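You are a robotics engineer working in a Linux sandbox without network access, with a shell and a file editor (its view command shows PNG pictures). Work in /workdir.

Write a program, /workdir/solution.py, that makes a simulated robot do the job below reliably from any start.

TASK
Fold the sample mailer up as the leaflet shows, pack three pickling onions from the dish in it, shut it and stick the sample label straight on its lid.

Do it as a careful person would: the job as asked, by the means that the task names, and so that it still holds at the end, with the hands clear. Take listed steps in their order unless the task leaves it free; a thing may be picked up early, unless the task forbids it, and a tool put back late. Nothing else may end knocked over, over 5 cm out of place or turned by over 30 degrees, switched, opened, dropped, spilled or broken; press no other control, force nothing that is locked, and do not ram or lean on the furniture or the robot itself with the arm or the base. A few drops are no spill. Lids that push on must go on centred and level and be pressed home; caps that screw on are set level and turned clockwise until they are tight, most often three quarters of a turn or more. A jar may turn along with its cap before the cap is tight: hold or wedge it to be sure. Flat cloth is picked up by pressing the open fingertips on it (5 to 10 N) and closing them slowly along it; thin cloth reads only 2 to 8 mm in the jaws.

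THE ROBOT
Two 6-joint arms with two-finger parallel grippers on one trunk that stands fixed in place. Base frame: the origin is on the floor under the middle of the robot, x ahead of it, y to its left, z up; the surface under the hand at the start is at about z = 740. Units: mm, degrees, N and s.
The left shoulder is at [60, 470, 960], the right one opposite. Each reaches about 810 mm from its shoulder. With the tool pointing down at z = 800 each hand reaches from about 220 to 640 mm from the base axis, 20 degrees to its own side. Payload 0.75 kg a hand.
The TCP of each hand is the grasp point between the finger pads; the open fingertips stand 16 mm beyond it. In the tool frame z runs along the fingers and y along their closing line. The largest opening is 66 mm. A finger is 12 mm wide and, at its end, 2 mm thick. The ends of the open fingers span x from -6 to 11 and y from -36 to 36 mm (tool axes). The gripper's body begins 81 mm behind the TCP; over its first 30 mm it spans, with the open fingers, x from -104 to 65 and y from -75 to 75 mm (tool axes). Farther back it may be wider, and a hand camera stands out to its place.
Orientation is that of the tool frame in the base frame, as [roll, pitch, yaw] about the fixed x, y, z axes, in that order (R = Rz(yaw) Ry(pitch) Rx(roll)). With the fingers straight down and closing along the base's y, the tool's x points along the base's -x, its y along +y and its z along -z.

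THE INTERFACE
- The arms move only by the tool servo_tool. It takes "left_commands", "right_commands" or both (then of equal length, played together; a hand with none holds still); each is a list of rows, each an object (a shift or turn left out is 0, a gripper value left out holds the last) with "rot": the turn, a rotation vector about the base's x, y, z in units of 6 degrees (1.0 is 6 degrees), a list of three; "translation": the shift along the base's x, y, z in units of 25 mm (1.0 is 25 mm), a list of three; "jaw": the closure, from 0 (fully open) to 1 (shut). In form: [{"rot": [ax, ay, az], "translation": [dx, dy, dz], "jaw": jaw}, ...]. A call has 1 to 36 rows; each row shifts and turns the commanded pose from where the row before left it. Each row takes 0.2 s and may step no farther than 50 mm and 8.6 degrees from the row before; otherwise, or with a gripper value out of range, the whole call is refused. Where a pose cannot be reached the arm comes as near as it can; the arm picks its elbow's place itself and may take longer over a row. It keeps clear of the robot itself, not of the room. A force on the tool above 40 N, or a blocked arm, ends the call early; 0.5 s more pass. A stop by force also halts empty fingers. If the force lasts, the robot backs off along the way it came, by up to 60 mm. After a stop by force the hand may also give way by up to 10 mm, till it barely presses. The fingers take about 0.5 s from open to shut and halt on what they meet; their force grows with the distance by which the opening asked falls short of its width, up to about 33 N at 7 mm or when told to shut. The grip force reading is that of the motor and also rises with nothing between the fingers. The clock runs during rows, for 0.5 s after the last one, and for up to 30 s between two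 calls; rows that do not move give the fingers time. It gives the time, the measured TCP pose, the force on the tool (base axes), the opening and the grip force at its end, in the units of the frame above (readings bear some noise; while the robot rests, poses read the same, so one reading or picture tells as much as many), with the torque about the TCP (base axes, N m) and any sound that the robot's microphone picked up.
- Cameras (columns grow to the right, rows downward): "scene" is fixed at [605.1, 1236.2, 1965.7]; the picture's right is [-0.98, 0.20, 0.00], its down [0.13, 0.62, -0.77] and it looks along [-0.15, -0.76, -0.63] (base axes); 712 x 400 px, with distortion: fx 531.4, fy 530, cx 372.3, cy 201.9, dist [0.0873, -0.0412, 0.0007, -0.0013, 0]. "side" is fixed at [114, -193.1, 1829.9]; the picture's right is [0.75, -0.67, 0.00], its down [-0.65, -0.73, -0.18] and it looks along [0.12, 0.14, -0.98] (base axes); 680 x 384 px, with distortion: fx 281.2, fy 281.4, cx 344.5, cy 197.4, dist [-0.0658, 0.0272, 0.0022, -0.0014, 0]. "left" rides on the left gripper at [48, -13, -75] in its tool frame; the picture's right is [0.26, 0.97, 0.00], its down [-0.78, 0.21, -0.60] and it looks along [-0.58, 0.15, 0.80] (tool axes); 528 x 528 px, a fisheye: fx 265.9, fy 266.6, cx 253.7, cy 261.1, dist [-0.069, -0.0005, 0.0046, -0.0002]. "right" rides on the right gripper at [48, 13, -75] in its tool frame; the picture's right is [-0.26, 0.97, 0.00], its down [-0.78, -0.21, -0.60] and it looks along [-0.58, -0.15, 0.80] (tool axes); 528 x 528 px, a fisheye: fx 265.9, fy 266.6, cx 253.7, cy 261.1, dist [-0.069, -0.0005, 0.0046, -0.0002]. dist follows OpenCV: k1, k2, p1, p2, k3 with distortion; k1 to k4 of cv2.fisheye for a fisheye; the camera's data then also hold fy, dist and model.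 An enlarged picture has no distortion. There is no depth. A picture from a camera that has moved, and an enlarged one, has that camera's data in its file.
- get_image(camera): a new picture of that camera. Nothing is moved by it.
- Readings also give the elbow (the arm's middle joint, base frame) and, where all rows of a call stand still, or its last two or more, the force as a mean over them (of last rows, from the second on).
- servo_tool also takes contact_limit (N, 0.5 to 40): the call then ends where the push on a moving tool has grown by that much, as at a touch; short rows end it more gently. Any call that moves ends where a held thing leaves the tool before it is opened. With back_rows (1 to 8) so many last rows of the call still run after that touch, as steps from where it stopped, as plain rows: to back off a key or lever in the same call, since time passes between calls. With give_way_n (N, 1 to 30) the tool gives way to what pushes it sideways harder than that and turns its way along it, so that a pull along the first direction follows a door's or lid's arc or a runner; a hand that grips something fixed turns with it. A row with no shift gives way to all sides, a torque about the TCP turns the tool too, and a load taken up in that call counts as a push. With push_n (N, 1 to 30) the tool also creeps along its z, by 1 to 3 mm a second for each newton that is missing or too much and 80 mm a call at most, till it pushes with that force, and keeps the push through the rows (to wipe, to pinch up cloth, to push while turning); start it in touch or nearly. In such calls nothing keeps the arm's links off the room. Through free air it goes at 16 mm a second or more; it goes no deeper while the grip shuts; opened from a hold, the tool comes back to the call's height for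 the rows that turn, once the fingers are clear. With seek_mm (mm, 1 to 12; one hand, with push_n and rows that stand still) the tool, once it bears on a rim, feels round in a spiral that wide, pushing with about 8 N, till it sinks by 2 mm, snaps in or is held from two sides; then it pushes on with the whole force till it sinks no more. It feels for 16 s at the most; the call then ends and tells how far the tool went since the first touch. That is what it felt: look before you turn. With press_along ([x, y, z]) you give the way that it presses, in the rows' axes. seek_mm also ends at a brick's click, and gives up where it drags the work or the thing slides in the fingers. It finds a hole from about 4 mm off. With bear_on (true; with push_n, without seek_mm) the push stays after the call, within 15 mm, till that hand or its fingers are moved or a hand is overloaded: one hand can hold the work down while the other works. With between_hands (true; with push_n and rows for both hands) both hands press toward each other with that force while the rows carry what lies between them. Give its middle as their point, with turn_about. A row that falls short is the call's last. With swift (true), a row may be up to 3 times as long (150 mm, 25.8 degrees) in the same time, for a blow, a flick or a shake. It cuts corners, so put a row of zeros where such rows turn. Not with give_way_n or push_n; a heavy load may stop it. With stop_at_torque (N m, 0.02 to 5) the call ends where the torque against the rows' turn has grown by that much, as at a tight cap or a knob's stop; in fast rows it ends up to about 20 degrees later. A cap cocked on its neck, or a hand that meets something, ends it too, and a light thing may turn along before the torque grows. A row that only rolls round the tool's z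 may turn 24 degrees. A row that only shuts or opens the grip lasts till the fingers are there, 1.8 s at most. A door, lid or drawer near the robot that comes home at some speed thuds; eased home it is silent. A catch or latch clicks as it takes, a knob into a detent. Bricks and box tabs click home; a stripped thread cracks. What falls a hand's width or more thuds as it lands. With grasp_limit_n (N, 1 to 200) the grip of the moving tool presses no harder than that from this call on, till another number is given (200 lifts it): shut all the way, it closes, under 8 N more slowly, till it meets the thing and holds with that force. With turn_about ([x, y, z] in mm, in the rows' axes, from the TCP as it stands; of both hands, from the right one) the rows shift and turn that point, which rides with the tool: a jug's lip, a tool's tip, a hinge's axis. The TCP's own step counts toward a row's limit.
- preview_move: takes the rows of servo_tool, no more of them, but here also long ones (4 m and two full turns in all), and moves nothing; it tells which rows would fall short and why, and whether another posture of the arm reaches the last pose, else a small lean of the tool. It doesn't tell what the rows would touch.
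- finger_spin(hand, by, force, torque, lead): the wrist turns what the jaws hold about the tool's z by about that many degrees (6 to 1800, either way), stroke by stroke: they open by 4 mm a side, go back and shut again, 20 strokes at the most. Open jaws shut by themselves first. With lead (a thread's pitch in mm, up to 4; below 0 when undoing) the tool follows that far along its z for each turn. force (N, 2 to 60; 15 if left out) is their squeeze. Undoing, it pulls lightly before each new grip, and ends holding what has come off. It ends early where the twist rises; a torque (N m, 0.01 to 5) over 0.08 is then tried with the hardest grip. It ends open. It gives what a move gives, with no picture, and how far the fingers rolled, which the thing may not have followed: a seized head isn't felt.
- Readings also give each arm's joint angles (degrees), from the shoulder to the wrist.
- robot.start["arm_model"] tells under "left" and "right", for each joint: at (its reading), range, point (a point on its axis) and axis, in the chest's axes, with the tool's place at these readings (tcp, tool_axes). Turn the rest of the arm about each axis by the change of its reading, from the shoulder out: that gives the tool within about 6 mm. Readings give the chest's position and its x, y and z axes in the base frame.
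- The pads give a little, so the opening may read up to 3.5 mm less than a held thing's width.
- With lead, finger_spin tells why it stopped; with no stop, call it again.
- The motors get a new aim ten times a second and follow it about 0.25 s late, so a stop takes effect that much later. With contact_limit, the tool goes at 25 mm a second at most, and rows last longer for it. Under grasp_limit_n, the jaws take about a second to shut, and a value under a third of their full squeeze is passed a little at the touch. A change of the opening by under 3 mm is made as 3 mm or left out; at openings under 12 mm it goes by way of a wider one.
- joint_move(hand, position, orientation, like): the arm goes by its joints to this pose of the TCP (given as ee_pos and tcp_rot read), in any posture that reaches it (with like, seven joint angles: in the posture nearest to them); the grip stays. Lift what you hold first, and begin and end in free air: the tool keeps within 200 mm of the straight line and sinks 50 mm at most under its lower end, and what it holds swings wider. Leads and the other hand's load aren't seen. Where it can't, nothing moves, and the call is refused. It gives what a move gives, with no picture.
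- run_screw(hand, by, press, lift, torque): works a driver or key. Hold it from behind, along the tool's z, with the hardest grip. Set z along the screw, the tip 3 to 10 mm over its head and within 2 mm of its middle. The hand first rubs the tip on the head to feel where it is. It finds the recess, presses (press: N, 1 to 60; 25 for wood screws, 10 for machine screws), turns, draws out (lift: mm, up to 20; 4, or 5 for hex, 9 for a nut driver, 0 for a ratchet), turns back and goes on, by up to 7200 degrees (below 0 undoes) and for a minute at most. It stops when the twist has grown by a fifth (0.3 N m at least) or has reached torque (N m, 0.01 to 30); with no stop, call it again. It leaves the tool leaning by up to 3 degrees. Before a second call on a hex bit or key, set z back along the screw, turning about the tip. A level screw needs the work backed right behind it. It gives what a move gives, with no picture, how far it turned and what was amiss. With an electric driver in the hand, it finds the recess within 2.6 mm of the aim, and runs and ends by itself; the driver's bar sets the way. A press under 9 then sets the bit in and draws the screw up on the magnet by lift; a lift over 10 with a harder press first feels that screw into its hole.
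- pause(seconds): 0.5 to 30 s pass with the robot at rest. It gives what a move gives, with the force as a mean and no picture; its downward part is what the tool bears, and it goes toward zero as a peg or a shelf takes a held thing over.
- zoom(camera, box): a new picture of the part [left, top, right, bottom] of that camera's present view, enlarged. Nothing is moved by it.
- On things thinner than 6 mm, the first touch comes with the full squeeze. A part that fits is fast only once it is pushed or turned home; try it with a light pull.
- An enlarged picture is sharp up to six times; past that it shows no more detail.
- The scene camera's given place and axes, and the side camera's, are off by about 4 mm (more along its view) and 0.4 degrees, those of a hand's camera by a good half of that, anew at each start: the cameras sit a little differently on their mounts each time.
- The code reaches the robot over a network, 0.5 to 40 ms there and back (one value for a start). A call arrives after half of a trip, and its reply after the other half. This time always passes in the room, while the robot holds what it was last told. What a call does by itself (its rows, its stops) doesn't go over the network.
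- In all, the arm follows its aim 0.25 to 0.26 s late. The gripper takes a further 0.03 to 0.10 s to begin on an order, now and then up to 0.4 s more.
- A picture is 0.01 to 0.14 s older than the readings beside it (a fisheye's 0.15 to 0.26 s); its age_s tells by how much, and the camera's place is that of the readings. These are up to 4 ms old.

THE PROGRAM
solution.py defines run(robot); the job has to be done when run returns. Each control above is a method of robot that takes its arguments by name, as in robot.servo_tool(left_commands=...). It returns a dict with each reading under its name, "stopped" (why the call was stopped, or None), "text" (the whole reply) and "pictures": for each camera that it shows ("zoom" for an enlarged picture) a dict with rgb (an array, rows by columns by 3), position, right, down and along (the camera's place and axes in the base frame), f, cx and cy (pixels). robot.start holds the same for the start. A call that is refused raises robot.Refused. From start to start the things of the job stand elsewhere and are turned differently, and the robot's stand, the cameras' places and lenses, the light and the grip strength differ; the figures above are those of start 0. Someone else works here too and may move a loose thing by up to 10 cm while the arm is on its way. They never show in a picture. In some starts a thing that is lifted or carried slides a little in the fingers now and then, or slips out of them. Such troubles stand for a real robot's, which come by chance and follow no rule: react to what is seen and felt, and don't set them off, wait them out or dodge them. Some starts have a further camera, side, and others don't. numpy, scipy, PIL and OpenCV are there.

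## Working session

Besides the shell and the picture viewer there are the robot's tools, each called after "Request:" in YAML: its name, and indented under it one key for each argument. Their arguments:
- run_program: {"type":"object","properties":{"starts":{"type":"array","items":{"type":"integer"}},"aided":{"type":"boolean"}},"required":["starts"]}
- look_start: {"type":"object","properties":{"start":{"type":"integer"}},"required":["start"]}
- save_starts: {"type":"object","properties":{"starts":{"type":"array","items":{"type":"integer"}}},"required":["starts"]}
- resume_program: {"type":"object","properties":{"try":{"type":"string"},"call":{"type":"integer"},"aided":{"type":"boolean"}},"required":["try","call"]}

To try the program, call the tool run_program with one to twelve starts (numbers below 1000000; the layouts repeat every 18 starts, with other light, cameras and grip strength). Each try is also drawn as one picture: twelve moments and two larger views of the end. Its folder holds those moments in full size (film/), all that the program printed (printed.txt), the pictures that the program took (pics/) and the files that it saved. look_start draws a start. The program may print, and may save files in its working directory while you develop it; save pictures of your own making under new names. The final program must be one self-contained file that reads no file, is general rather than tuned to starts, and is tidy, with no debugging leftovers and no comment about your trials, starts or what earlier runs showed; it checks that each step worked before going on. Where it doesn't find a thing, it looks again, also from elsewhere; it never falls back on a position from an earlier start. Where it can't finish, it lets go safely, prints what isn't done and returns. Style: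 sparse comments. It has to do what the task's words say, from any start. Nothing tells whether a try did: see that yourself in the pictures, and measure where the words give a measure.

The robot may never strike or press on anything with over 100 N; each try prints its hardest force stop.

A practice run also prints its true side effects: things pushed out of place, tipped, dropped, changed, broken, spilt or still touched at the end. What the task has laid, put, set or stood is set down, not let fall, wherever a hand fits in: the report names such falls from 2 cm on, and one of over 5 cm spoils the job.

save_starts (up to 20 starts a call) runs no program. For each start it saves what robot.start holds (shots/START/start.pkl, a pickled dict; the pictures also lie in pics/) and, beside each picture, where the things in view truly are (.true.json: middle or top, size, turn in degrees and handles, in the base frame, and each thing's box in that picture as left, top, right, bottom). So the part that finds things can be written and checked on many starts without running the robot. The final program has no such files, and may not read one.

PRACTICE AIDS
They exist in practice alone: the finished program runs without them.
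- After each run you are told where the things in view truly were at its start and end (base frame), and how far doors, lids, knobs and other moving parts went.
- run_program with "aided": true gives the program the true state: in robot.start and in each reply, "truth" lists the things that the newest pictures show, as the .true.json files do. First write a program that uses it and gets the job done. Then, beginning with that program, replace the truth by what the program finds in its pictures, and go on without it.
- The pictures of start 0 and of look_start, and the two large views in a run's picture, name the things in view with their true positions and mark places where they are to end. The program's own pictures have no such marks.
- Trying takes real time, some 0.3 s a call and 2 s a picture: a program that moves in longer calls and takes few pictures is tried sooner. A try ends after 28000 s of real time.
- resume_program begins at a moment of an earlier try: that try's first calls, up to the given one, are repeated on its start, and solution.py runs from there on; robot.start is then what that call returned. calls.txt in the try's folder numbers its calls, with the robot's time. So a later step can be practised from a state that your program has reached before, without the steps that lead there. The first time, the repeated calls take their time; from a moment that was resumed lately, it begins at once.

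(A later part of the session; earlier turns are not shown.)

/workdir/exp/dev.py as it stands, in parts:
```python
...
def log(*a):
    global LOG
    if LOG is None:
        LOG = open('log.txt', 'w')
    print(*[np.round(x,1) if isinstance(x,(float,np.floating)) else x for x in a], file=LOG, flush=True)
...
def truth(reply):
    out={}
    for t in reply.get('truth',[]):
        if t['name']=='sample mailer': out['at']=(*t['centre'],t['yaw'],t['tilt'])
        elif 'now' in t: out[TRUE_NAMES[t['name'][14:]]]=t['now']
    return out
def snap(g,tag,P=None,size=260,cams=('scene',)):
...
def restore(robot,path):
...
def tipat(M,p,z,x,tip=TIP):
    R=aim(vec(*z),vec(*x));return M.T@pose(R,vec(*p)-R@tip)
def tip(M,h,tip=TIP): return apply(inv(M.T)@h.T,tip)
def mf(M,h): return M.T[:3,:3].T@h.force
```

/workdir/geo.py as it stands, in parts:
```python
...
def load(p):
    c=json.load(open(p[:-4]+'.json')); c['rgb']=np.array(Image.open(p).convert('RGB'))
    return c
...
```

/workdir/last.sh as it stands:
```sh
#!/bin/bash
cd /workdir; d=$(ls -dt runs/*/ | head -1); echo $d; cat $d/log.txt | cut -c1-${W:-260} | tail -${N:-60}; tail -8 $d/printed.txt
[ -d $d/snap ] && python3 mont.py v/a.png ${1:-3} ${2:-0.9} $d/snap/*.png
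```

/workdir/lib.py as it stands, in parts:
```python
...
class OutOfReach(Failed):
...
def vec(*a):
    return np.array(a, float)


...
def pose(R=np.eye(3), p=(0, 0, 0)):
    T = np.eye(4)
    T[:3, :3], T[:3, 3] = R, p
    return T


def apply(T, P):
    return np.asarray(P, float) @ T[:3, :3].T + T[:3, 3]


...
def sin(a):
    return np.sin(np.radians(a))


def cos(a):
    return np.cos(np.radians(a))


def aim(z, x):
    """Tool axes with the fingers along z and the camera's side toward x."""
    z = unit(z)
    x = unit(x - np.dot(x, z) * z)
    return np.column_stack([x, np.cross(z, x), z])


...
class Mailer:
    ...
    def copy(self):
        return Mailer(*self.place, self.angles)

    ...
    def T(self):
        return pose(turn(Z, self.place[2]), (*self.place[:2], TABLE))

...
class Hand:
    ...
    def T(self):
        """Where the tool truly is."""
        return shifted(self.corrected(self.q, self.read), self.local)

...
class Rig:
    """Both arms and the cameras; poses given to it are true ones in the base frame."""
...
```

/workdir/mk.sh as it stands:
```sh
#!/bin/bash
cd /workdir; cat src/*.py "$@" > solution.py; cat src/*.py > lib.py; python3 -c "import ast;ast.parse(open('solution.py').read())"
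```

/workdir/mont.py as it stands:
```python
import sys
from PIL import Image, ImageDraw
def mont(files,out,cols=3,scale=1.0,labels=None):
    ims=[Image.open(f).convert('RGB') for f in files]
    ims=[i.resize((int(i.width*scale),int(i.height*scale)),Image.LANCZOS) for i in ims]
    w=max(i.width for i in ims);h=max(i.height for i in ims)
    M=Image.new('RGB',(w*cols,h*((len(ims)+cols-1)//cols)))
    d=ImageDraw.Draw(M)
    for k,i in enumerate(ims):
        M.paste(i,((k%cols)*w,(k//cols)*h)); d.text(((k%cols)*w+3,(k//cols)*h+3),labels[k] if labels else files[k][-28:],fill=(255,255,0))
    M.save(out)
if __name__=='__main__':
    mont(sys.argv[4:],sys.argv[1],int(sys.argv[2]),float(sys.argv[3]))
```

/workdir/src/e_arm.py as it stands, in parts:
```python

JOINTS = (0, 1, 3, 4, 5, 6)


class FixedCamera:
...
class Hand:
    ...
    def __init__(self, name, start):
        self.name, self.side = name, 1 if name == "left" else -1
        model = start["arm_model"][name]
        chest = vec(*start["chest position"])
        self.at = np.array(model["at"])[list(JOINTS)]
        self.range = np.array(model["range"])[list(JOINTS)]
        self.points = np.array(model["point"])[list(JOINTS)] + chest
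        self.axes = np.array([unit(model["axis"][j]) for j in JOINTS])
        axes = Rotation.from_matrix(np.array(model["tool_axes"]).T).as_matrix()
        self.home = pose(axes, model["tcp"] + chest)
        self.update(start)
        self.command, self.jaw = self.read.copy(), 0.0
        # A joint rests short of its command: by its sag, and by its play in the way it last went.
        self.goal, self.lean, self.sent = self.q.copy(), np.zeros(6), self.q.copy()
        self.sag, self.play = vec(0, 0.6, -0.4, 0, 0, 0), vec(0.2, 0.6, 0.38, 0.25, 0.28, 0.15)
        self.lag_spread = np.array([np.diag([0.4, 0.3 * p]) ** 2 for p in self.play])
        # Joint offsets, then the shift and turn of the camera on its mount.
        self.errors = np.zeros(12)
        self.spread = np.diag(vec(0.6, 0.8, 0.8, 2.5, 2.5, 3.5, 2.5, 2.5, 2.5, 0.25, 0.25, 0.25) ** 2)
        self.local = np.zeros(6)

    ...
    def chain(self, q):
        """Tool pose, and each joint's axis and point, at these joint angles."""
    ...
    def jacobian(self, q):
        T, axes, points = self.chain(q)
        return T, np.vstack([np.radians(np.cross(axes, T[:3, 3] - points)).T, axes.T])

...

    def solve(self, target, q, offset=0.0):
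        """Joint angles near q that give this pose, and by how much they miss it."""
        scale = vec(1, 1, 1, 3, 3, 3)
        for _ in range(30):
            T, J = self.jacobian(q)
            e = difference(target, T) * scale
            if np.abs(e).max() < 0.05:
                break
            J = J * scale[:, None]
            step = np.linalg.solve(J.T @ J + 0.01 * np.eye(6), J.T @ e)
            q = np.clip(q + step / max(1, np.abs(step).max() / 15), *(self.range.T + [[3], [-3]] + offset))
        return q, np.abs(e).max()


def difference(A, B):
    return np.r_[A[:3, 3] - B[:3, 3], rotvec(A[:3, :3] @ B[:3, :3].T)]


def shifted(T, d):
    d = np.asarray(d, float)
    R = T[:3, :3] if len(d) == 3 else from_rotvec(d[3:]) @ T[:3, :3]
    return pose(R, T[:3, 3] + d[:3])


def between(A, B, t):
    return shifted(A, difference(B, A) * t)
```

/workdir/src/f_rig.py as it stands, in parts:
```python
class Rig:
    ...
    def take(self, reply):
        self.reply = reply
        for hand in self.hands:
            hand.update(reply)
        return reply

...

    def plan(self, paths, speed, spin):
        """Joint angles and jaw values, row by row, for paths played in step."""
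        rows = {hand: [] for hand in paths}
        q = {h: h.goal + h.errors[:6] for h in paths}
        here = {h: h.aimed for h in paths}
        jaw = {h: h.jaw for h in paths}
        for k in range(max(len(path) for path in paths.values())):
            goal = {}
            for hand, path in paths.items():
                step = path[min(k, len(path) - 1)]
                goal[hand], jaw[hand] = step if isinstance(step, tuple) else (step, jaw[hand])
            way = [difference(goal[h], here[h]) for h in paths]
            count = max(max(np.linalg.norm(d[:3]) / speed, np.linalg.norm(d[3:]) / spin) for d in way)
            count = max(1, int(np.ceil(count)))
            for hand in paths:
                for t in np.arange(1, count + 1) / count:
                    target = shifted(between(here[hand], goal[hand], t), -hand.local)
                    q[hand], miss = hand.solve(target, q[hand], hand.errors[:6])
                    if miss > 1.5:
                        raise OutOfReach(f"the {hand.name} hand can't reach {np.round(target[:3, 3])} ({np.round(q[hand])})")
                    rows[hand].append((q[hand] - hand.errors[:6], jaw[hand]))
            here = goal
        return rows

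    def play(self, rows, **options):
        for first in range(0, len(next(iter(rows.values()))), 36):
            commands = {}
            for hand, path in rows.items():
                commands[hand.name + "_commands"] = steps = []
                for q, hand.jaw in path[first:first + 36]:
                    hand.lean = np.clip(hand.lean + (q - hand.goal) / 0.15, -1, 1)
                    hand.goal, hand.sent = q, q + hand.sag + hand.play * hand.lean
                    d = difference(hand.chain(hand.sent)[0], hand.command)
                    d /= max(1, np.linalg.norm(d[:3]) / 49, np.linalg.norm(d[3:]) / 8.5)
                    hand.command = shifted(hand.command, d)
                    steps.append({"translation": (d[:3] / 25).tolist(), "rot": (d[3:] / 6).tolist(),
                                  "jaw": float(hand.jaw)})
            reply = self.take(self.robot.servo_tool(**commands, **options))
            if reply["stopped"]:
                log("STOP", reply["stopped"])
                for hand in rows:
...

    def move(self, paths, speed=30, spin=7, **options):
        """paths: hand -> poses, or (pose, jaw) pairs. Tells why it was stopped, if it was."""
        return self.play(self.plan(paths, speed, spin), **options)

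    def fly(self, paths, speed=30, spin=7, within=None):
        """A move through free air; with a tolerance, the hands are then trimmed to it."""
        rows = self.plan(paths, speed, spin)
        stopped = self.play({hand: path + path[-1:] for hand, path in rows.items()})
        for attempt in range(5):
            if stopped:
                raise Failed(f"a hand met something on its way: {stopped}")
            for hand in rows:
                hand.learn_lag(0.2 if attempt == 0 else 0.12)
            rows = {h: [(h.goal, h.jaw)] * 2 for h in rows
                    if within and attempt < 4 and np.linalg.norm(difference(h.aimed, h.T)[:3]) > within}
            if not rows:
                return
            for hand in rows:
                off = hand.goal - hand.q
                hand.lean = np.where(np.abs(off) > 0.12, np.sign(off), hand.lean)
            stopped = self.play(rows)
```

```bash
cd /workdir; python3 - <<'E'
import pickle,numpy as np,glob
np.set_printoptions(precision=2,suppress=True,linewidth=200)
d=pickle.load(open(sorted(glob.glob('runs/*/rec.pkl'))[-1],'rb'))
e=np.array([x[0]-x[5] for x in d]);tau=np.array([x[3][:3].T@x[1]*180/np.pi/1000+x[3][3:].T@x[2] for x in d])
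for j in range(6):
    A=np.c_[e[:,j],np.repeat(np.eye(3),16,0)]
    c=np.linalg.lstsq(A,tau[:,j],rcond=None)[0]
    print(j,'K Nm/rad',c[0]*57.3,c[1:],'res',np.std(A@c-tau[:,j]),'range',np.std(e[:,j]))
for x,t in list(zip(d,tau))[::3]: print(x[0]-x[5],t,x[1],x[4])
E
```

```text
0 K Nm/rad -50.225451701218944 [-0.12  0.03  0.05] res 0.7259694865358388 range 1.2474076710108524
1 K Nm/rad 16.714017562791234 [-5.78 -5.63 -6.81] res 3.0660584501763632 range 0.795223103268325
2 K Nm/rad -112.40903344044733 [-1.75 -1.12 -1.39] res 2.676931015061674 range 1.043942024062792
3 K Nm/rad -6.080803764261555 [0.19 0.23 0.05] res 0.37591612993040097 range 0.7609472162227545
4 K Nm/rad -58.720976254222776 [ 0.11 -0.09  0.81] res 2.0494523584438 range 0.9484291456953676
5 K Nm/rad -1.6548103891489145 [0.   0.02 0.06] res 0.0698932192729008 range 1.0414901414754947
[ 0.27  1.17 -0.39 -0.66 -0.01  0.81] [-0.26 -5.96 -0.79 -0.    1.72  0.04] [-5.5 -2.8 16.9] [ 478.87 -291.71  741.63]
[-2.9   0.56  0.36 -1.07  0.81 -0.45] [ 3.58 -5.35 -5.61  1.2  -1.86  0.05] [ 6.4 11.4  7.5] [ 485.44 -276.89  741.76]
[-1.26  2.79 -1.4  -0.86 -0.64  0.16] [ 0.46 -2.48 -2.93  0.24 -1.05  0.03] [5.  3.4 3.1] [ 477.53 -282.31  741.46]
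[ 0.08  1.56 -0.71  0.48 -1.    0.15] [ 0.37 -2.57 -2.52  0.03 -0.67 -0.04] [4.  2.6 4.1] [ 477.77 -281.55  741.51]
[ 0.48 -0.16  1.69  0.64 -0.34  0.55] [-0.7  -6.17 -3.94 -0.35 -0.36 -0.07] [ 4.1  0.  12.7] [ 478.29 -281.03  741.65]
[-2.18  0.53  1.34  0.16 -0.68 -1.33] [ 2.37 -8.71 -2.36  0.79  1.59  0.  ] [-7.   2.6 22.7] [ 478.59 -280.44  741.59]
[ 2.24  1.8  -0.52 -1.71 -0.93  3.36] [-0.05 -0.45 -0.16 -0.02 -0.08 -0.03] [-0.3 -0.2  1. ] [ 488.19 -288.56  744.82]
[ 1.38  2.32  0.85  0.39 -0.22  0.11] [ -2.32 -13.59  -4.09   0.24   0.43  -0.07] [-7.1 -9.2 35.2] [ 491.51 -289.56  744.11]
[ 2.09  1.72  0.5   0.39  1.02 -0.18] [-2.76 -7.52 -1.45  0.11 -0.42  0.13] [-6.1 -8.6 20.1] [ 491.38 -289.43  744.65]
[ 1.34 -0.08  1.6  -0.51  0.67  2.26] [-2.26 -2.   -7.2   0.47 -2.23 -0.23] [19.7  1.5 -4.1] [ 483.21 -290.77  744.81]
[ 0.22  1.16  0.68  0.48 -0.08 -0.11] [-0.44 -6.67 -2.34  0.22  0.42 -0.04] [-2.8 -2.7 17.1] [ 483.69 -290.92  744.2 ]
[ 0.31  0.77  0.22 -0.42 -1.37  0.38] [-0.29 -4.04  2.25 -0.19  3.6   0.04] [-13.5  -6.3  15.2] [ 479.6  -289.07  742.52]
[ 1.6   1.6   0.9   0.01 -2.75  1.07] [ -1.68 -10.1   -1.55  -0.59   3.82  -0.02] [-6.8 -7.  27.1] [ 480.14 -289.39  742.22]
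[-1.41  0.77 -0.65 -1.19 -1.54 -0.47] [ 2.11 -2.15  4.79  0.92  5.02  0.16] [-21.4  -3.6  14.3] [ 481.81 -289.22  742.2 ]
[ 0.03  2.34 -1.36 -0.8  -2.69 -0.03] [-0.07 -3.54 -3.6   0.   -1.28  0.01] [7.5 2.9 4.1] [ 481.53 -289.22  742.61]
[-1.28  2.12 -1.43 -0.21 -1.35 -0.99] [ 1.14 -6.97  3.14  0.68  6.15  0.1 ] [-20.9  -5.8  25.8] [ 482.29 -289.09  742.07]
```

```bash
cd /workdir; cut -c1-250 runs/014_start7/log.txt | head -5; sed -n 22,45p runs/014_start7/calls.txt | tr '\n' ';'; python3 - <<'E'
import pickle,numpy as np,glob
np.set_printoptions(precision=2,suppress=True,linewidth=200)
d=pickle.load(open(sorted(glob.glob('runs/*/rec.pkl'))[-1],'rb'))
e=np.array([x[0]-x[5] for x in d]);tau=np.array([x[3][:3].T@x[1]*180/np.pi/1000+x[3][3:].T@x[2] for x in d])
print()
for x,t in list(zip(d,tau))[:16]: print(x[0]-x[5],t,x[1],x[2],x[3][:3]@(x[0]-x[5]))
E
```

```text
STOP stopped in row 5 (right hand): the force on the tool passed its limit at 40 N (the readings are from after the stop); the commanded pose is now the measured one
STOP stopped in row 4 (right hand): the force on the tool passed its limit at 40 N (the readings are from after the stop); the commanded pose is now the measured one
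STOP stopped in row 3 (right hand): the force on the tool passed its limit at 40 N (the readings are from after the stop); the commanded pose is now the measured one
STOP stopped in row 4 (right hand): the force on the tool passed its limit at 40 N (the readings are from after the stop); the commanded pose is now the measured one
STOP stopped in row 7 (right hand): the force on the tool passed its limit at 40 N (the readings are from after the stop); the commanded pose is now the measured one
22 21.1 s pause;23 24.3 s servo_tool;24 25.6 s servo_tool;25 26.7 s servo_tool;26 28.1 s servo_tool;27 29.8 s servo_tool;28 31.1 s servo_tool;29 32.9 s servo_tool;30 34.4 s servo_tool;31 35.6 s servo_tool;32 36.7 s servo_tool;33 37.8 s servo_tool;34 39.2 s servo_tool;35 40.3 s servo_tool;36 41.4 s servo_tool;37 43.3 s servo_tool;38 44.2 s servo_tool;39 45.5 s servo_tool;40 46.7 s servo_tool;41 48.8 s servo_tool;42 50.5 s servo_tool;43 52.0 s servo_tool;44 53.5 s servo_tool;45 54.8 s servo_tool;
[ 0.27  1.17 -0.39 -0.66 -0.01  0.81] [-0.26 -5.96 -0.79 -0.    1.72  0.04] [-5.5 -2.8 16.9] [-0.1   0.43 -0.05] [-1.41 -0.2  -7.74]
[ 0.27  2.27 -0.59 -0.66 -1.05  0.71] [-0.12 -9.97  1.35  0.04  4.47  0.  ] [-18.   -7.8  31.9] [-0.07  0.47 -0.01] [ -0.39   0.31 -15.68]
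[ 0.14  0.18 -0.19 -0.26  0.13  0.71] [-0.32 -0.06  1.86 -0.07  1.41 -0.  ] [-5.2 -3.1  3.2] [-0.07  0.19  0.  ] [ 0.02  0.48 -0.71]
[-2.9   0.56  0.36 -1.07  0.81 -0.45] [ 3.58 -5.35 -5.61  1.2  -1.86  0.05] [ 6.4 11.4  7.5] [-0.05  0.29 -0.05] [  4.13 -27.09  -5.98]
[-1.04  1.69 -0.84 -0.96  0.    0.93] [ 1.37 -6.38  2.16  0.63  3.62  0.01] [-17.4  -4.5  21.6] [ 0.18  0.15 -0.01] [  4.32 -10.13 -10.33]
[-1.05  0.73  1.39 -0.86  1.08  0.27] [ 1.   -6.48 -8.34  0.39 -3.31  0.09] [14.6  9.   7. ] [ 0.02  0.17 -0.09] [-10.52 -16.17 -11.3 ]
[-1.26  2.79 -1.4  -0.86 -0.64  0.16] [ 0.46 -2.48 -2.93  0.24 -1.05  0.03] [5.  3.4 3.1] [ 0.05  0.18 -0.03] [  6.92 -10.29 -16.75]
[-0.81  1.65 -1.03 -0.42 -1.37  0.32] [ 0.03 -2.91 -2.76 -0.12 -0.71 -0.05] [4.6 2.  4.7] [-0.16  0.21  0.04] [ 8.54 -4.31 -9.33]
[ 0.05  0.16  1.18  0.58 -0.15  0.12] [-0.59 -6.8  -3.04 -0.16  0.48  0.  ] [ 0.4 -1.2 16. ] [-0.07  0.47 -0.02] [-8.36 -1.82 -5.9 ]
[ 0.08  1.56 -0.71  0.48 -1.    0.15] [ 0.37 -2.57 -2.52  0.03 -0.67 -0.04] [4.  2.6 4.1] [-0.12  0.23  0.03] [ 1.75  3.02 -9.79]
[-2.    0.95  1.14  0.53 -1.59 -0.95] [ 2.18 -9.72 -0.44  0.73  3.42 -0.03] [-13.8  -0.9  28.7] [-0.23  0.73  0.  ] [  0.52 -15.6  -12.14]
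[ 0.31  1.73 -0.34  0.34 -1.65  1.49] [-0.08 -1.6  -0.99 -0.06 -0.07 -0.  ] [0.9 0.2 3.3] [-0.05  0.08  0.  ] [  0.3    4.07 -12.6 ]
[ 0.48 -0.16  1.69  0.64 -0.34  0.55] [-0.7  -6.17 -3.94 -0.35 -0.36 -0.07] [ 4.1  0.  12.7] [-0.12  0.37  0.06] [-11.45   0.75  -5.38]
[-3.05  0.9  -0.12 -0.07 -1.53 -1.  ] [ 0.04 -3.1  -2.27 -0.01 -0.44 -0.  ] [2.5 1.2 5.7] [-0.01  0.08  0.  ] [ 12.59 -21.1   -6.88]
[-0.41  0.63  0.63  0.57 -0.75 -0.19] [ 0.3  -9.25 -1.56  0.09  2.46 -0.08] [-8.1 -3.  25.5] [-0.13  0.66  0.05] [-3.03 -3.26 -7.59]
[-2.18  0.53  1.34  0.16 -0.68 -1.33] [ 2.37 -8.71 -2.36  0.79  1.59  0.  ] [-7.   2.6 22.7] [-0.15  0.58 -0.02] [ -1.22 -19.16  -9.47]
```

```bash
cd /workdir
python3 - <<'E'
s=open('src/e_arm.py').read()
s=s.replace("JOINTS = (0, 1, 3, 4, 5, 6)\n","JOINTS = (0, 1, 3, 4, 5, 6)\nSTIFFNESS = vec(1.3, 4.0, 4.5, 0.7, 2.6, 0.15)  # N m a degree\n")
s=s.replace("        self.sag, self.play","        self.push, self.bend = np.zeros(3), np.zeros(6)\n        self.sag, self.play")
s=s.replace('''    def solve(self''','''    def deflection(self, q, force):
        return np.degrees(self.jacobian(q)[1][:3].T @ force) / 1000 / STIFFNESS

    def solve(self''')
open('src/e_arm.py','w').write(s)
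s=open('src/f_rig.py').read()
i=s.index('    def plan(');j=s.index('    def move(')
s=s[:i]+'''    def plan(self, paths, speed, spin):
        """Joint angles, jaw values and pushes, row by row, for paths played in step."""
        rows = {hand: [] for hand in paths}
        q = {h: h.goal + h.errors[:6] for h in paths}
        here = {h: (h.aimed, h.jaw, h.push) for h in paths}
        for k in range(max(len(path) for path in paths.values())):
            goal = {}
            for hand, path in paths.items():
                step = path[min(k, len(path) - 1)]
                step = step if isinstance(step, tuple) else (step,)
                goal[hand] = [old if new is None else new for new, old in zip(step + (None, None), here[hand])]
            count = 1
            for hand in paths:
                d = difference(goal[hand][0], here[hand][0])
                count = max(count, np.linalg.norm(d[:3]) / speed, np.linalg.norm(d[3:]) / spin,
                            np.linalg.norm(goal[hand][2] - here[hand][2]) / 4)
            count = int(np.ceil(count - 1e-3))
            for hand in paths:
                (A, _, a), (B, jaw, b) = here[hand], goal[hand]
                for t in np.arange(1, count + 1) / count:
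                    target = shifted(between(A, B, t), -hand.local)
                    q[hand], miss = hand.solve(target, q[hand], hand.errors[:6])
                    if miss > 1.5:
                        raise OutOfReach(f"the {hand.name} hand can't reach {np.round(target[:3, 3])} ({np.round(q[hand])})")
                    rows[hand].append((q[hand] - hand.errors[:6], jaw, a + (b - a) * t))
            here = goal
        return rows

    def play(self, rows, **options):
        for first in range(0, len(next(iter(rows.values()))), 36):
            commands = {}
            for hand, path in rows.items():
                commands[hand.name + "_commands"] = steps = []
                for q, hand.jaw, hand.push in path[first:first + 36]:
                    bend = hand.deflection(q, hand.push)
                    hand.lean = np.clip(hand.lean + (q + bend - hand.goal - hand.bend) / 0.15, -1, 1)
                    hand.goal, hand.bend, hand.sent = q, bend, q + bend + hand.sag + hand.play * hand.lean
                    d = difference(hand.chain(hand.sent)[0], hand.command)
                    d /= max(1, np.linalg.norm(d[:3]) / 49, np.linalg.norm(d[3:]) / 8.5)
                    hand.command = shifted(hand.command, d)
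                    steps.append({"translation": (d[:3] / 25).tolist(), "rot": (d[3:] / 6).tolist(),
                                  "jaw": float(hand.jaw)})
            reply = self.take(self.robot.servo_tool(**commands, **options))
            if reply["stopped"]:
                log("STOP", reply["stopped"])
                for hand in rows:
                    hand.command, hand.goal, hand.push = hand.read.copy(), hand.q.copy(), np.zeros(3)
                    hand.lag_spread[:, 0, 0] += 1
                return reply["stopped"]
        return None

'''+s[j:]
s=s.replace("[(h.goal, h.jaw)] * 2","[(h.goal, h.jaw, h.push)] * 2").replace("poses, or (pose, jaw) pairs","poses, or (pose, jaw, push) with None for no change")
open('src/f_rig.py','w').write(s)
E
cat > exp/e7.py <<'E'

def run(robot):
    g,M=restore(robot,'/workdir/runs/012_start7/s0.pkl')
    L,R=g.hands
    for h in g.hands: h.push,h.bend=np.zeros(3),np.zeros(6)
    F=lambda *f:M.T[:3,:3]@vec(*f)
    LOW=vec(2,-33.5,16)
    hold=lambda w:tipat(M,(-60,0,w),(0.6,0,-1),(0,-1,0))
    tool=lambda u,w,t=25:tipat(M,(u,0,w),(-sin(t),0,-cos(t)),(0,-1,0),LOW)
    def rep(t): log(t,tip(M,L),mf(M,L),tip(M,R,LOW),mf(M,R))
    g.fly({L:[(hold(15),1)],R:[(tool(240,15),0)]},within=1.5);rep('trim')
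    g.move({L:[hold(3),(hold(3),None,F(0,0,-10))],R:[tool(240,2),(tool(240,2),None,F(0,0,-2))]},speed=5)
    at=apply(M.T,(130,0,50))
    rep('down')
    g.move({R:[(tool(233,2),None,F(-7,0,0)),tool(233,8)]},speed=1.5);rep('push')
    g.move({R:[(tool(228,22),None,F(-3,0,0)),(tool(190,30,40),None,F(0,0,0))]},speed=4);rep('up');snap(g,'up',at,260)
    arc=lambda a,r=55:tool(98.3+r*cos(a),1.5+r*sin(a),max(-10,min(45,80-a)))
    for a in (30,60,90,120):
        g.move({R:[arc(b) for b in range(20,a+1,10)]},speed=6);rep(a);snap(g,f'to{a}',at,260)
        g.move({R:[arc(b) for b in range(a,9,-10)]},speed=6);rep(a);snap(g,f'from{a}',at,260)
E
./mk.sh exp/dev.py exp/e7.py
```

```text
(no output)
```

Request:
resume_program:
  try: "012_start7"
  call: 21
  aided: true

```text
start 7: the program ran to its end; ended at 68 s after 26 calls; force stops 0; side effects: ship box is still touched; picture: runs/015_start7/film.png
truly, at the start (base frame, mm): sample mailer middle [338.0, -23.0, 741.0], turned -60.0 degrees; pickling onion middle [272.0, 278.0, 764.0], turned -90.0 degrees; sample mailer inside top [341.0, -21.0, 743.0], turned -60.0 degrees; pickling onion middle [348.0, 272.0, 765.0], turned -90.0 degrees; pickling onion middle [424.0, 277.0, 763.0], turned -90.0 degrees; sample label middle [338.0, -425.0, 815.0], turned -69.0 degrees; sample mailer front wall middle [261.0, -67.0, 741.0], turned to 0.0 degrees (shut 90.0, open 0.0); sample mailer right outer wall middle [403.0, -136.0, 741.0], turned to -0.0 degrees (shut 90.0, open 0.0); sample mailer right front ear middle [322.0, -170.0, 741.0], turned to -0.0 degrees (shut 90.0, open 0.0); dish middle [348.0, 277.0, 749.0], turned -90.0 degrees; sample mailer right wall top middle [421.0, -167.0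, 741.0], turned to 0.0 degrees (shut 90.0, open 0.0); sample mailer left back ear middle [353.0, 125.0, 741.0], turned to 0.0 degrees (shut 90.0, open 0.0); sample mailer left lid wing middle [435.0, 162.0, 741.0], turned to 0.0 degrees (shut 90.0, open 0.0); sample mailer back wall middle [415.0, 22.0, 741.0], turned to -0.0 degrees (shut 90.0, open 0.0); sample mailer right back ear middle [473.0, -83.0, 741.0], turned to 0.0 degrees (shut 90.0, open 0.0); sample mailer right inner wall middle [439.0, -198.0, 741.0], turned to 0.0 degrees (shut 90.0, open 0.0)
truly, at the end (base frame, mm): sample mailer middle [337.0, -22.0, 741.0], turned -60.0 degrees; pickling onion middle [272.0, 278.0, 764.0], turned -90.0 degrees; sample mailer inside top [340.0, -20.0, 743.0], turned -60.0 degrees; pickling onion middle [348.0, 272.0, 765.0], turned -90.0 degrees; pickling onion middle [424.0, 277.0, 763.0], turned -90.0 degrees; sample label middle [338.0, -425.0, 815.0], turned -69.0 degrees; sample mailer right outer wall middle [402.0, -136.0, 742.0], turned to 0.1 degrees (shut 90.0, open 0.0); sample mailer right wall top middle [420.0, -167.0, 742.0], turned to 1.0 degrees (shut 90.0, open 0.0); sample mailer left outer wall middle [272.0, 91.0, 742.0], turned to 0.1 degrees (shut 90.0, open 0.0); sample mailer right inner wall middle [437.0, -198.0, 743.0], turned to 1.1 degrees (shut 90.0, open 0.0); sample mailer right back ear middle [472.0, -83.0, 742.0], turned to 0.0 degrees (shut 90.0, open 0.0); sample mailer left wall top middle [254.0, 123.0, 742.0], turned to -0.0 degrees (shut 90.0, open 0.0); sample mailer right front ear middle [320.0, -170.0, 742.0], turned to -0.0 degrees (shut 90.0, open 0.0); sample mailer left back ear middle [353.0, 125.0, 742.0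], turned to 0.0 degrees (shut 90.0, open 0.0); sample mailer left front ear middle [201.0, 38.0, 742.0], turned to 0.0 degrees (shut 90.0, open 0.0); sample mailer back wall middle [414.0, 22.0, 742.0], turned to 0.0 degrees (shut 90.0, open 0.0)
truly, parts that move: sample mailer front wall turns from 90 (shut) to 0 (open) degrees: 0 at the start, 0 to 0.1 on the way, 0.1 at the end; sample mailer right outer wall turns from 90 (shut) to 0 (open) degrees: -0 at the start, -0 to 1.3 on the way, 0.1 at the end; sample mailer right front ear turns from 90 (shut) to 0 (open) degrees: -0 at the start, -0 to -0 on the way, -0 at the end; sample mailer right wall top turns from 90 (shut) to 0 (open) degrees: 0 at the start, 0 to 1 on the way, 1 at the end; sample mailer left back ear turns from 90 (shut) to 0 (open) degrees: 0 at the start, 0 to 0 on the way, 0 at the end; sample mailer left lid wing turns from 90 (shut) to 0 (open) degrees: 0 at the start, 0 to 0 on the way, 0 at the end; sample mailer back wall turns from 90 (shut) to 0 (open) degrees: -0 at the start, -0 to -0 on the way, 0 at the end; sample mailer right back ear turns from 90 (shut) to 0 (open) degrees: 0 at the start, 0 to 0 on the way, 0 at the end
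```

```bash
cd /workdir; W=200 ./last.sh 3 0.7
```

```text
runs/015_start7/
trim [-60.3   2.   14.6] [-5.4  1.6  3. ] [238.2   0.1  14.2] [-0.9 -3.1 -3. ]
down [-58.3   1.6   3.9] [ 1.6  0.5 15.2] [239.5   2.5   3.3] [ 0.4 -2.2  4.4]
push [-58.7   1.4   3.7] [-2.5 -0.3 20.9] [229.7   1.    6.4] [ 6.9 10.8 -6.2]
up [-58.8   1.3   3.8] [ 0.5  0.1 18.8] [188.2   1.5  32.6] [-0.7 -7.4  2.6]
   up {'at': (337.0, -22.0, 741.0, -60.0, 0), 'topR': 1.0, 'outerL': 0.1, 'innerR': 1.1, 'outerR': 0.1, 'topL': 0.0, 'backearL': 0.0, 'frontearL': 0.0, 'back': 0.0, 'front': 0.1, 'backearR': 0.0}
30 [-58.8   1.3   3.8] [ 1.   0.5 18.9] [146.1  -3.6  24.2] [ 1.7  6.1 -4.5]
   to30 {'at': (337.0, -22.0, 741.0, -60.0, 0), 'outerR': 0.1, 'topR': 1.0, 'outerL': 0.1, 'innerR': 1.1, 'topL': -0.0, 'backearL': 0.0, 'frontearR': 0.0, 'frontearL': 0.0, 'backearR': 0.0, 'back': 0.
30 [-58.7   1.3   3.8] [-0.3 -0.3 18.9] [151.8  -0.1  12.6] [-0.2 -8.4  3.5]
   from30 {'at': (337.0, -22.0, 741.0, -60.0, 0), 'outerR': 0.1, 'topR': 1.0, 'outerL': 0.1, 'innerR': 1.1, 'backearR': 0.0, 'topL': -0.0, 'backearL': 0.0, 'frontearR': 0.0, 'frontearL': 0.0, 'back': 
60 [-58.7   1.3   3.8] [-0.1 -0.3 17.8] [126.2  -1.   44.8] [ 0.2  0.3 -5.2]
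   to60 {'at': (337.0, -22.0, 741.0, -60.0, 0), 'outerL': 0.1, 'outerR': 0.1, 'topR': 1.0, 'topL': -0.0, 'backearL': 0.0, 'frontearL': 0.0, 'back': 0.0, 'backearR': 0.0, 'frontearR': 0.0, 'front': 0.1
60 [-58.7   1.3   3.8] [ 0.9  0.9 18.7] [151.1  -0.2  13.9] [ 0.3 -8.8  3.5]
   from60 {'at': (337.0, -22.0, 741.0, -60.0, 0), 'outerR': 0.1, 'topR': 1.0, 'outerL': 0.1, 'innerR': 1.1, 'backearR': 0.0, 'topL': -0.0, 'backearL': 0.0, 'frontearR': 0.0, 'frontearL': 0.0, 'back': 
90 [-58.7   1.3   3.8] [ 0.1 -0.5 19.6] [95.6  1.1 60.7] [  5.9 -10.3   1.6]
   to90 {'at': (337.0, -22.0, 741.0, -60.0, 0), 'outerL': 0.1, 'outerR': 0.1, 'topL': -0.0, 'backearL': 0.0, 'frontearL': 0.0, 'back': 0.0, 'front': 0.1, 'backearR': 0.0, 'topR': 1.0, 'frontearR': 0.0
90 [-58.7   1.3   3.8] [ 0.8 -0.2 19.1] [151.2  -0.8  12.5] [ 0.2 -6.8  3.5]
   from90 {'at': (337.0, -22.0, 741.0, -60.0, 0), 'outerR': 0.1, 'topR': 1.0, 'outerL': 0.1, 'innerR': 1.1, 'backearR': 0.0, 'topL': -0.0, 'backearL': 0.0, 'frontearR': 0.0, 'frontearL': 0.0, 'back': 
120 [-58.8   1.3   3.7] [ 0.   0.2 18.1] [74.3  3.4 54.4] [ 10.  -12.7   5.1]
   to120 {'at': (337.0, -22.0, 741.0, -60.0, 0), 'outerL': 0.1, 'topL': -0.0, 'backearL': 0.0, 'frontearL': 0.0, 'outerR': 0.1, 'back': 0.0, 'front': 0.1, 'backearR': 0.0, 'innerL': -0.0, 'frontearR':
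120 [-58.8   1.3   3.8] [-0.4  0.2 18.6] [151.3  -1.4  12.8] [-0.5 -8.6  2.8]
   from120 {'at': (337.0, -22.0, 741.0, -60.0, 0), 'outerR': 0.1, 'topR': 1.0, 'outerL': 0.1, 'innerR': 1.1, 'backearR': 0.0, 'topL': -0.0, 'frontearR': -0.0, 'backearL': 0.0, 'frontearL': 0.0, 'back'
```

View /workdir/v/a.png

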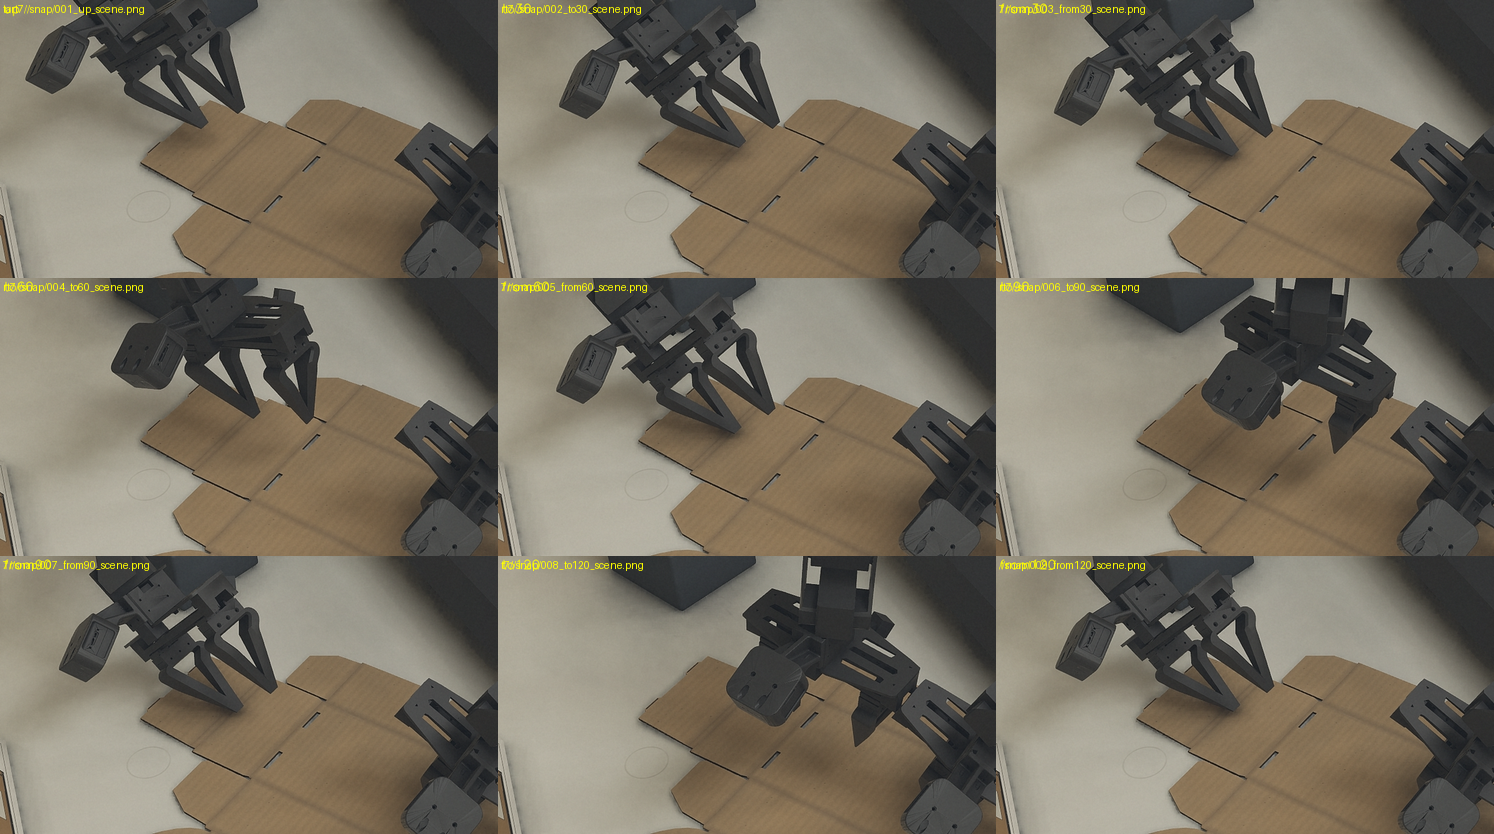

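```bash
cd /workdir; cat > exp/e9.py <<'E'

def run(robot):
    g,M=restore(robot,'/workdir/runs/012_start7/s0.pkl')
    L,R=g.hands
    for h in g.hands: h.push,h.bend=np.zeros(3),np.zeros(6)
    F=lambda *f:M.T[:3,:3]@vec(*f)
    LOW=vec(2,-33.5,16)
    hold=lambda w:tipat(M,(-60,0,w),(0.6,0,-1),(0,-1,0))
    at=apply(M.T,(200,0,20))
    def rep(t):
        a=truth(g.reply);log(t,tip(M,R,LOW),mf(M,R),[a.get(k) for k in('outerR','topR','innerR')],a.get('at'))
    g.fly({L:[(hold(15),1)]},within=1.5)
    g.move({L:[hold(3),(hold(3),None,F(0,0,-10))]},speed=5)
    for t in (10,25,40):
        tool=lambda u,w:tipat(M,(u,0,w),(-sin(t),0,-cos(t)),(0,-1,0),LOW)
        g.fly({R:[(tool(241,15),0)]},within=1.5)
        g.move({R:[tool(241,2),(tool(241,2),None,F(0,0,-2))]},speed=5)
        snap(g,'down',at,120)
        rep('down')
        g.move({R:[(tool(233,2),None,F(-7,0,0))]},speed=3);rep('push')
        for w in (4,6,8,10,13,16):
            g.move({R:[tool(233,w)]},speed=2);rep(w)
        snap(g,'up',at,120)
        g.move({R:[(tool(233,14),None,F(0,0,0)),tool(255,14)]},speed=5);rep('off')
        g.move({R:[tool(255,40),tool(215,40),tool(215,5),tool(215,40)]},speed=10);rep('flat')
E
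./mk.sh exp/dev.py exp/e9.py
```

```text
(no output)
```

Request:
resume_program:
  try: "012_start7"
  call: 21
  aided: true

```text
start 7: the program ran to its end; ended at 77 s after 50 calls; force stops 0; side effects: ship box is still touched; picture: runs/016_start7/film.png
truly, at the start (base frame, mm): sample mailer middle [338.0, -23.0, 741.0], turned -60.0 degrees; pickling onion middle [272.0, 278.0, 764.0], turned -90.0 degrees; sample mailer inside top [341.0, -21.0, 743.0], turned -60.0 degrees; pickling onion middle [348.0, 272.0, 765.0], turned -90.0 degrees; pickling onion middle [424.0, 277.0, 763.0], turned -90.0 degrees; sample label middle [338.0, -425.0, 815.0], turned -69.0 degrees; sample mailer front wall middle [261.0, -67.0, 741.0], turned to 0.0 degrees (shut 90.0, open 0.0); sample mailer right outer wall middle [403.0, -136.0, 741.0], turned to -0.0 degrees (shut 90.0, open 0.0); sample mailer right front ear middle [322.0, -170.0, 741.0], turned to -0.0 degrees (shut 90.0, open 0.0); dish middle [348.0, 277.0, 749.0], turned -90.0 degrees; sample mailer right wall top middle [421.0, -167.0, 741.0], turned to 0.0 degrees (shut 90.0, open 0.0); sample mailer left back ear middle [353.0, 125.0, 741.0], turned to 0.0 degrees (shut 90.0, open 0.0); sample mailer left lid wing middle [435.0, 162.0, 741.0], turned to 0.0 degrees (shut 90.0, open 0.0); sample mailer back wall middle [415.0, 22.0, 741.0], turned to -0.0 degrees (shut 90.0, open 0.0); sample mailer right back ear middle [473.0, -83.0, 741.0], turned to 0.0 degrees (shut 90.0, open 0.0); sample mailer right inner wall middle [439.0, -198.0, 741.0], turned to 0.0 degrees (shut 90.0, open 0.0)
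truly, at the end (base frame, mm): sample mailer middle [334.0, -22.0, 741.0], turned -62.0 degrees; pickling onion middle [272.0, 278.0, 764.0], turned -90.0 degrees; sample mailer inside top [337.0, -20.0, 743.0], turned -62.0 degrees; pickling onion middle [348.0, 272.0, 765.0], turned -90.0 degrees; pickling onion middle [424.0, 277.0, 763.0], turned -90.0 degrees; sample label middle [338.0, -425.0, 815.0], turned -69.0 degrees; sample mailer right inner wall middle [430.0, -200.0, 741.0], turned to 0.1 degrees (shut 90.0, open 0.0); sample mailer left outer wall middle [271.0, 93.0, 742.0], turned to 0.1 degrees (shut 90.0, open 0.0); sample mailer right wall top middle [413.0, -169.0, 742.0], turned to -0.1 degrees (shut 90.0, open 0.0); sample mailer right outer wall middle [396.0, -137.0, 742.0], turned to 0.0 degrees (shut 90.0, open 0.0); sample mailer left wall top middle [254.0, 125.0, 742.0], turned to -0.0 degrees (shut 90.0, open 0.0); sample mailer left back ear middle [354.0, 125.0, 742.0], turned to 0.0 degrees (shut 90.0, open 0.0); sample mailer left front ear middle [200.0, 42.0, 742.0], turned to 0.0 degrees (shut 90.0, open 0.0); sample mailer back wall middle [412.0, 21.0, 742.0], turned to 0.0 degrees (shut 90.0, open 0.0); sample mailer front wall middle [256.0, -64.0, 742.0], turned to 0.2 degrees (shut 90.0, open 0.0); sample mailer right back ear middle [468.0, -86.0, 742.0], turned to -0.0 degrees (shut 90.0, open 0.0)
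truly, parts that move: sample mailer front wall turns from 90 (shut) to 0 (open) degrees: 0 at the start, 0 to 0.2 on the way, 0.2 at the end; sample mailer right outer wall turns from 90 (shut) to 0 (open) degrees: -0 at the start, -0 to 2.3 on the way, 0 at the end; sample mailer right front ear turns from 90 (shut) to 0 (open) degrees: -0 at the start, -0 to -0 on the way, -0 at the end; sample mailer right wall top turns from 90 (shut) to 0 (open) degrees: 0 at the start, -0.1 to 1 on the way, -0.1 at the end; sample mailer left back ear turns from 90 (shut) to 0 (open) degrees: 0 at the start, 0 to 0 on the way, 0 at the end; sample mailer left lid wing turns from 90 (shut) to 0 (open) degrees: 0 at the start, 0 to 0 on the way, 0 at the end; sample mailer back wall turns from 90 (shut) to 0 (open) degrees: -0 at the start, -0 to -0 on the way, 0 at the end; sample mailer right back ear turns from 90 (shut) to 0 (open) degrees: 0 at the start, 0 to 0 on the way, -0 at the end
```

```bash
cd /workdir; W=130 ./last.sh 3 0.7
```

```text
runs/016_start7/
   down {'at': (337.0, -23.0, 741.0, -60.0, 0), 'innerR': -0.0, 'topR': -0.0, 'outerL': 0.0, 'outerR': -0.0, 'topL': -0.0, 'backea
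down [241.5   2.6   2.8] [0.9 2.1 9.5] [-0.0, -0.0, -0.0] (337.0, -23.0, 741.0, -60.0, 0)
push [230.3   2.7   2.7] [7.9 1.8 1.5] [0.2, -0.1, -0.2] (337.0, -22.0, 741.0, -60.0, 0)
4 [230.3   2.6   2.7] [ 6.6  2.3 -2.1] [0.2, -0.1, -0.2] (337.0, -22.0, 741.0, -60.0, 0)
6 [230.    1.3   2.7] [ 6.6 -0.6 -4. ] [0.2, -0.1, -0.1] (337.0, -22.0, 741.0, -60.0, 0)
8 [230.    0.8   2.9] [ 6.5  0.5 -4.6] [0.2, -0.1, -0.1] (337.0, -22.0, 741.0, -60.0, 0)
10 [229.7   0.4   3.3] [ 7.   0.1 -4.5] [0.4, -0.0, -0.1] (336.0, -22.0, 741.0, -60.0, 0)
13 [230.    0.    4.6] [ 7.2  3.5 -6.4] [1.0, -0.0, -0.1] (336.0, -22.0, 741.0, -60.0, 0)
16 [229.7  -0.1   8.5] [ 7.3  5.6 -6.6] [2.2, 0.5, 0.2] (336.0, -22.0, 741.0, -60.0, 0)
   up {'at': (336.0, -22.0, 741.0, -60.0, 0), 'innerR': 0.2, 'topR': 0.5, 'outerL': 0.0, 'outerR': 2.2, 'topL': -0.0, 'backearL': 
off [255.6  -1.7   9.1] [-0.3 -7.1  0.1] [0.4, 0.5, 0.3] (336.0, -22.0, 741.0, -60.0, 0)
flat [214.4  -2.   30.9] [-0.3 -0.4 -6.3] [0.2, 0.5, 0.3] (336.0, -22.0, 741.0, -60.0, 0)
   down {'at': (336.0, -22.0, 741.0, -60.0, 0), 'innerR': 0.3, 'topR': 0.5, 'outerL': 0.0, 'outerR': 0.2, 'topL': -0.0, 'backearL'
down [242.8   3.7   3.5] [ 1.4  5.9 11.2] [0.2, 0.5, 0.3] (336.0, -22.0, 741.0, -60.0, 0)
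push [238.5   3.4   3.4] [11.6  3.6  9.8] [0.2, 0.5, 0.3] (336.0, -22.0, 741.0, -60.0, 0)
4 [229.3   2.7   3.4] [ 6.5 10.8  1.6] [0.2, 0.4, 0.2] (336.0, -22.0, 741.0, -60.0, 0)
6 [229.2   2.3   3.4] [ 7.1 14.1 -0.9] [0.2, 0.5, 0.3] (336.0, -22.0, 741.0, -60.0, 0)
8 [229.3  -0.7   3.4] [ 6.   5.9 -3.8] [0.5, 0.5, 0.4] (335.0, -22.0, 741.0, -61.0, 0)
10 [228.5  -2.5   3.2] [ 6.7  5.8 -4.7] [0.7, 0.6, 0.4] (335.0, -22.0, 741.0, -61.0, 0)
13 [227.8  -4.5   3.8] [ 6.   3.8 -5.5] [1.3, 0.6, 0.5] (335.0, -22.0, 741.0, -61.0, 0)
16 [227.5  -5.1   6.7] [ 6.4  5.9 -5.8] [2.3, 0.9, 0.6] (335.0, -22.0, 741.0, -61.0, 0)
   up {'at': (335.0, -22.0, 741.0, -61.0, 0), 'innerR': 0.6, 'topR': 0.9, 'outerL': 0.0, 'outerR': 2.3, 'topL': -0.0, 'backearL': 
off [253.2  -0.7  10.9] [ -2.1 -10.2   2.5] [0.6, 0.9, 0.7] (335.0, -22.0, 741.0, -61.0, 0)
flat [213.8  -4.3  31.1] [-0.8 -0.2 -5.9] [0.0, -0.1, 0.0] (335.0, -22.0, 741.0, -61.0, 0)
   down {'at': (335.0, -22.0, 741.0, -61.0, 0), 'innerR': 0.0, 'outerL': 0.0, 'topR': -0.1, 'topL': -0.0, 'backearL': 0.0, 'fronte
down [241.7   1.1   4.1] [ 0.  -9.4 11.7] [0.0, -0.1, 0.0] (335.0, -22.0, 741.0, -61.0, 0)
push [228.6   1.7   4.1] [9.5 6.5 5.8] [0.4, -0.0, 0.0] (335.0, -22.0, 741.0, -61.0, 0)
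4 [228.5   1.8   4.1] [8.7 4.9 0.7] [0.4, -0.0, 0.0] (335.0, -22.0, 741.0, -61.0, 0)
6 [228.3   1.6   4.1] [ 8.7  7.9 -2.9] [0.4, -0.0, 0.0] (335.0, -22.0, 741.0, -61.0, 0)
8 [228.1   0.9   3.9] [ 8.9 13.  -3.5] [0.3, 0.1, 0.1] (334.0, -22.0, 741.0, -61.0, 0)
10 [228.1   0.4   4.1] [ 8.8 11.  -5.9] [0.4, 0.1, 0.1] (334.0, -22.0, 741.0, -61.0, 0)
13 [228.   -0.    6.2] [ 8.3 11.5 -6.5] [1.2, 0.1, 0.1] (334.0, -22.0, 741.0, -61.0, 0)
16 [227.9  -0.4   9.2] [ 7.8  8.3 -6.4] [1.9, 0.9, 0.7] (334.0, -22.0, 741.0, -62.0, 0)
   up {'at': (334.0, -22.0, 741.0, -62.0, 0), 'innerR': 0.7, 'outerL': 0.1, 'topR': 0.9, 'outerR': 1.9, 'topL': -0.0, 'backearL': 
off [252.4   0.1  14. ] [-2.4 -9.8  2.7] [0.6, 1.0, 0.7] (334.0, -22.0, 741.0, -62.0, 0)
flat [211.4  -1.6  32. ] [ 1.6 11.6 -5.5] [0.0, -0.1, 0.1] (334.0, -22.0, 741.0, -62.0, 0)
```

```bash
cd /workdir; cat > exp/e10.py <<'E'

def run(robot):
    g=Rig(robot);out=[]
    rng=np.random.default_rng(int(g.left.read[0,3]*10))
    g.move({h:[pose(aim(-Z,-X),(350,250*h.side,950))] for h in g.hands})
    for k in range(45):
        paths={}
        for h in g.hands:
            for _ in range(200):
                P=vec(rng.uniform(270,480),h.side*rng.uniform(170,330),rng.uniform(890,950))
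                z=vec(rng.uniform(-.6,.7),-h.side*rng.uniform(-.2,.8),-1)
                a=rng.uniform(-130,130)+180-h.side*45
                T=pose(aim(z,vec(cos(a),sin(a),0)),P)
                try:
                    r=g.plan({h:[T]},40,8)
                    q=np.array([x[0] for x in r[h]])
                    if q[:,4].min()>15 and len(q)<22: break
                except OutOfReach: pass
            paths[h]=[T]
        g.move(paths,40,8)
        for m in range(2):
            g.play({h:[(h.goal+d*t,0,h.push) for t in (.33,.66,1,1)] for h,d in zip(g.hands,rng.choice([-1,1],(2,6))*rng.uniform(1,1.6,(2,6)))})
            for h in g.hands: out.append((h.name,h.sent.copy(),h.q.copy(),h.lean.copy(),h.chain(h.q),h.force,np.array(g.reply[h.name+'_moment'])))
    pickle.dump(out,open('rec.pkl','wb'))
E
./mk.sh exp/dev.py exp/e10.py
```

```text
(no output)
```

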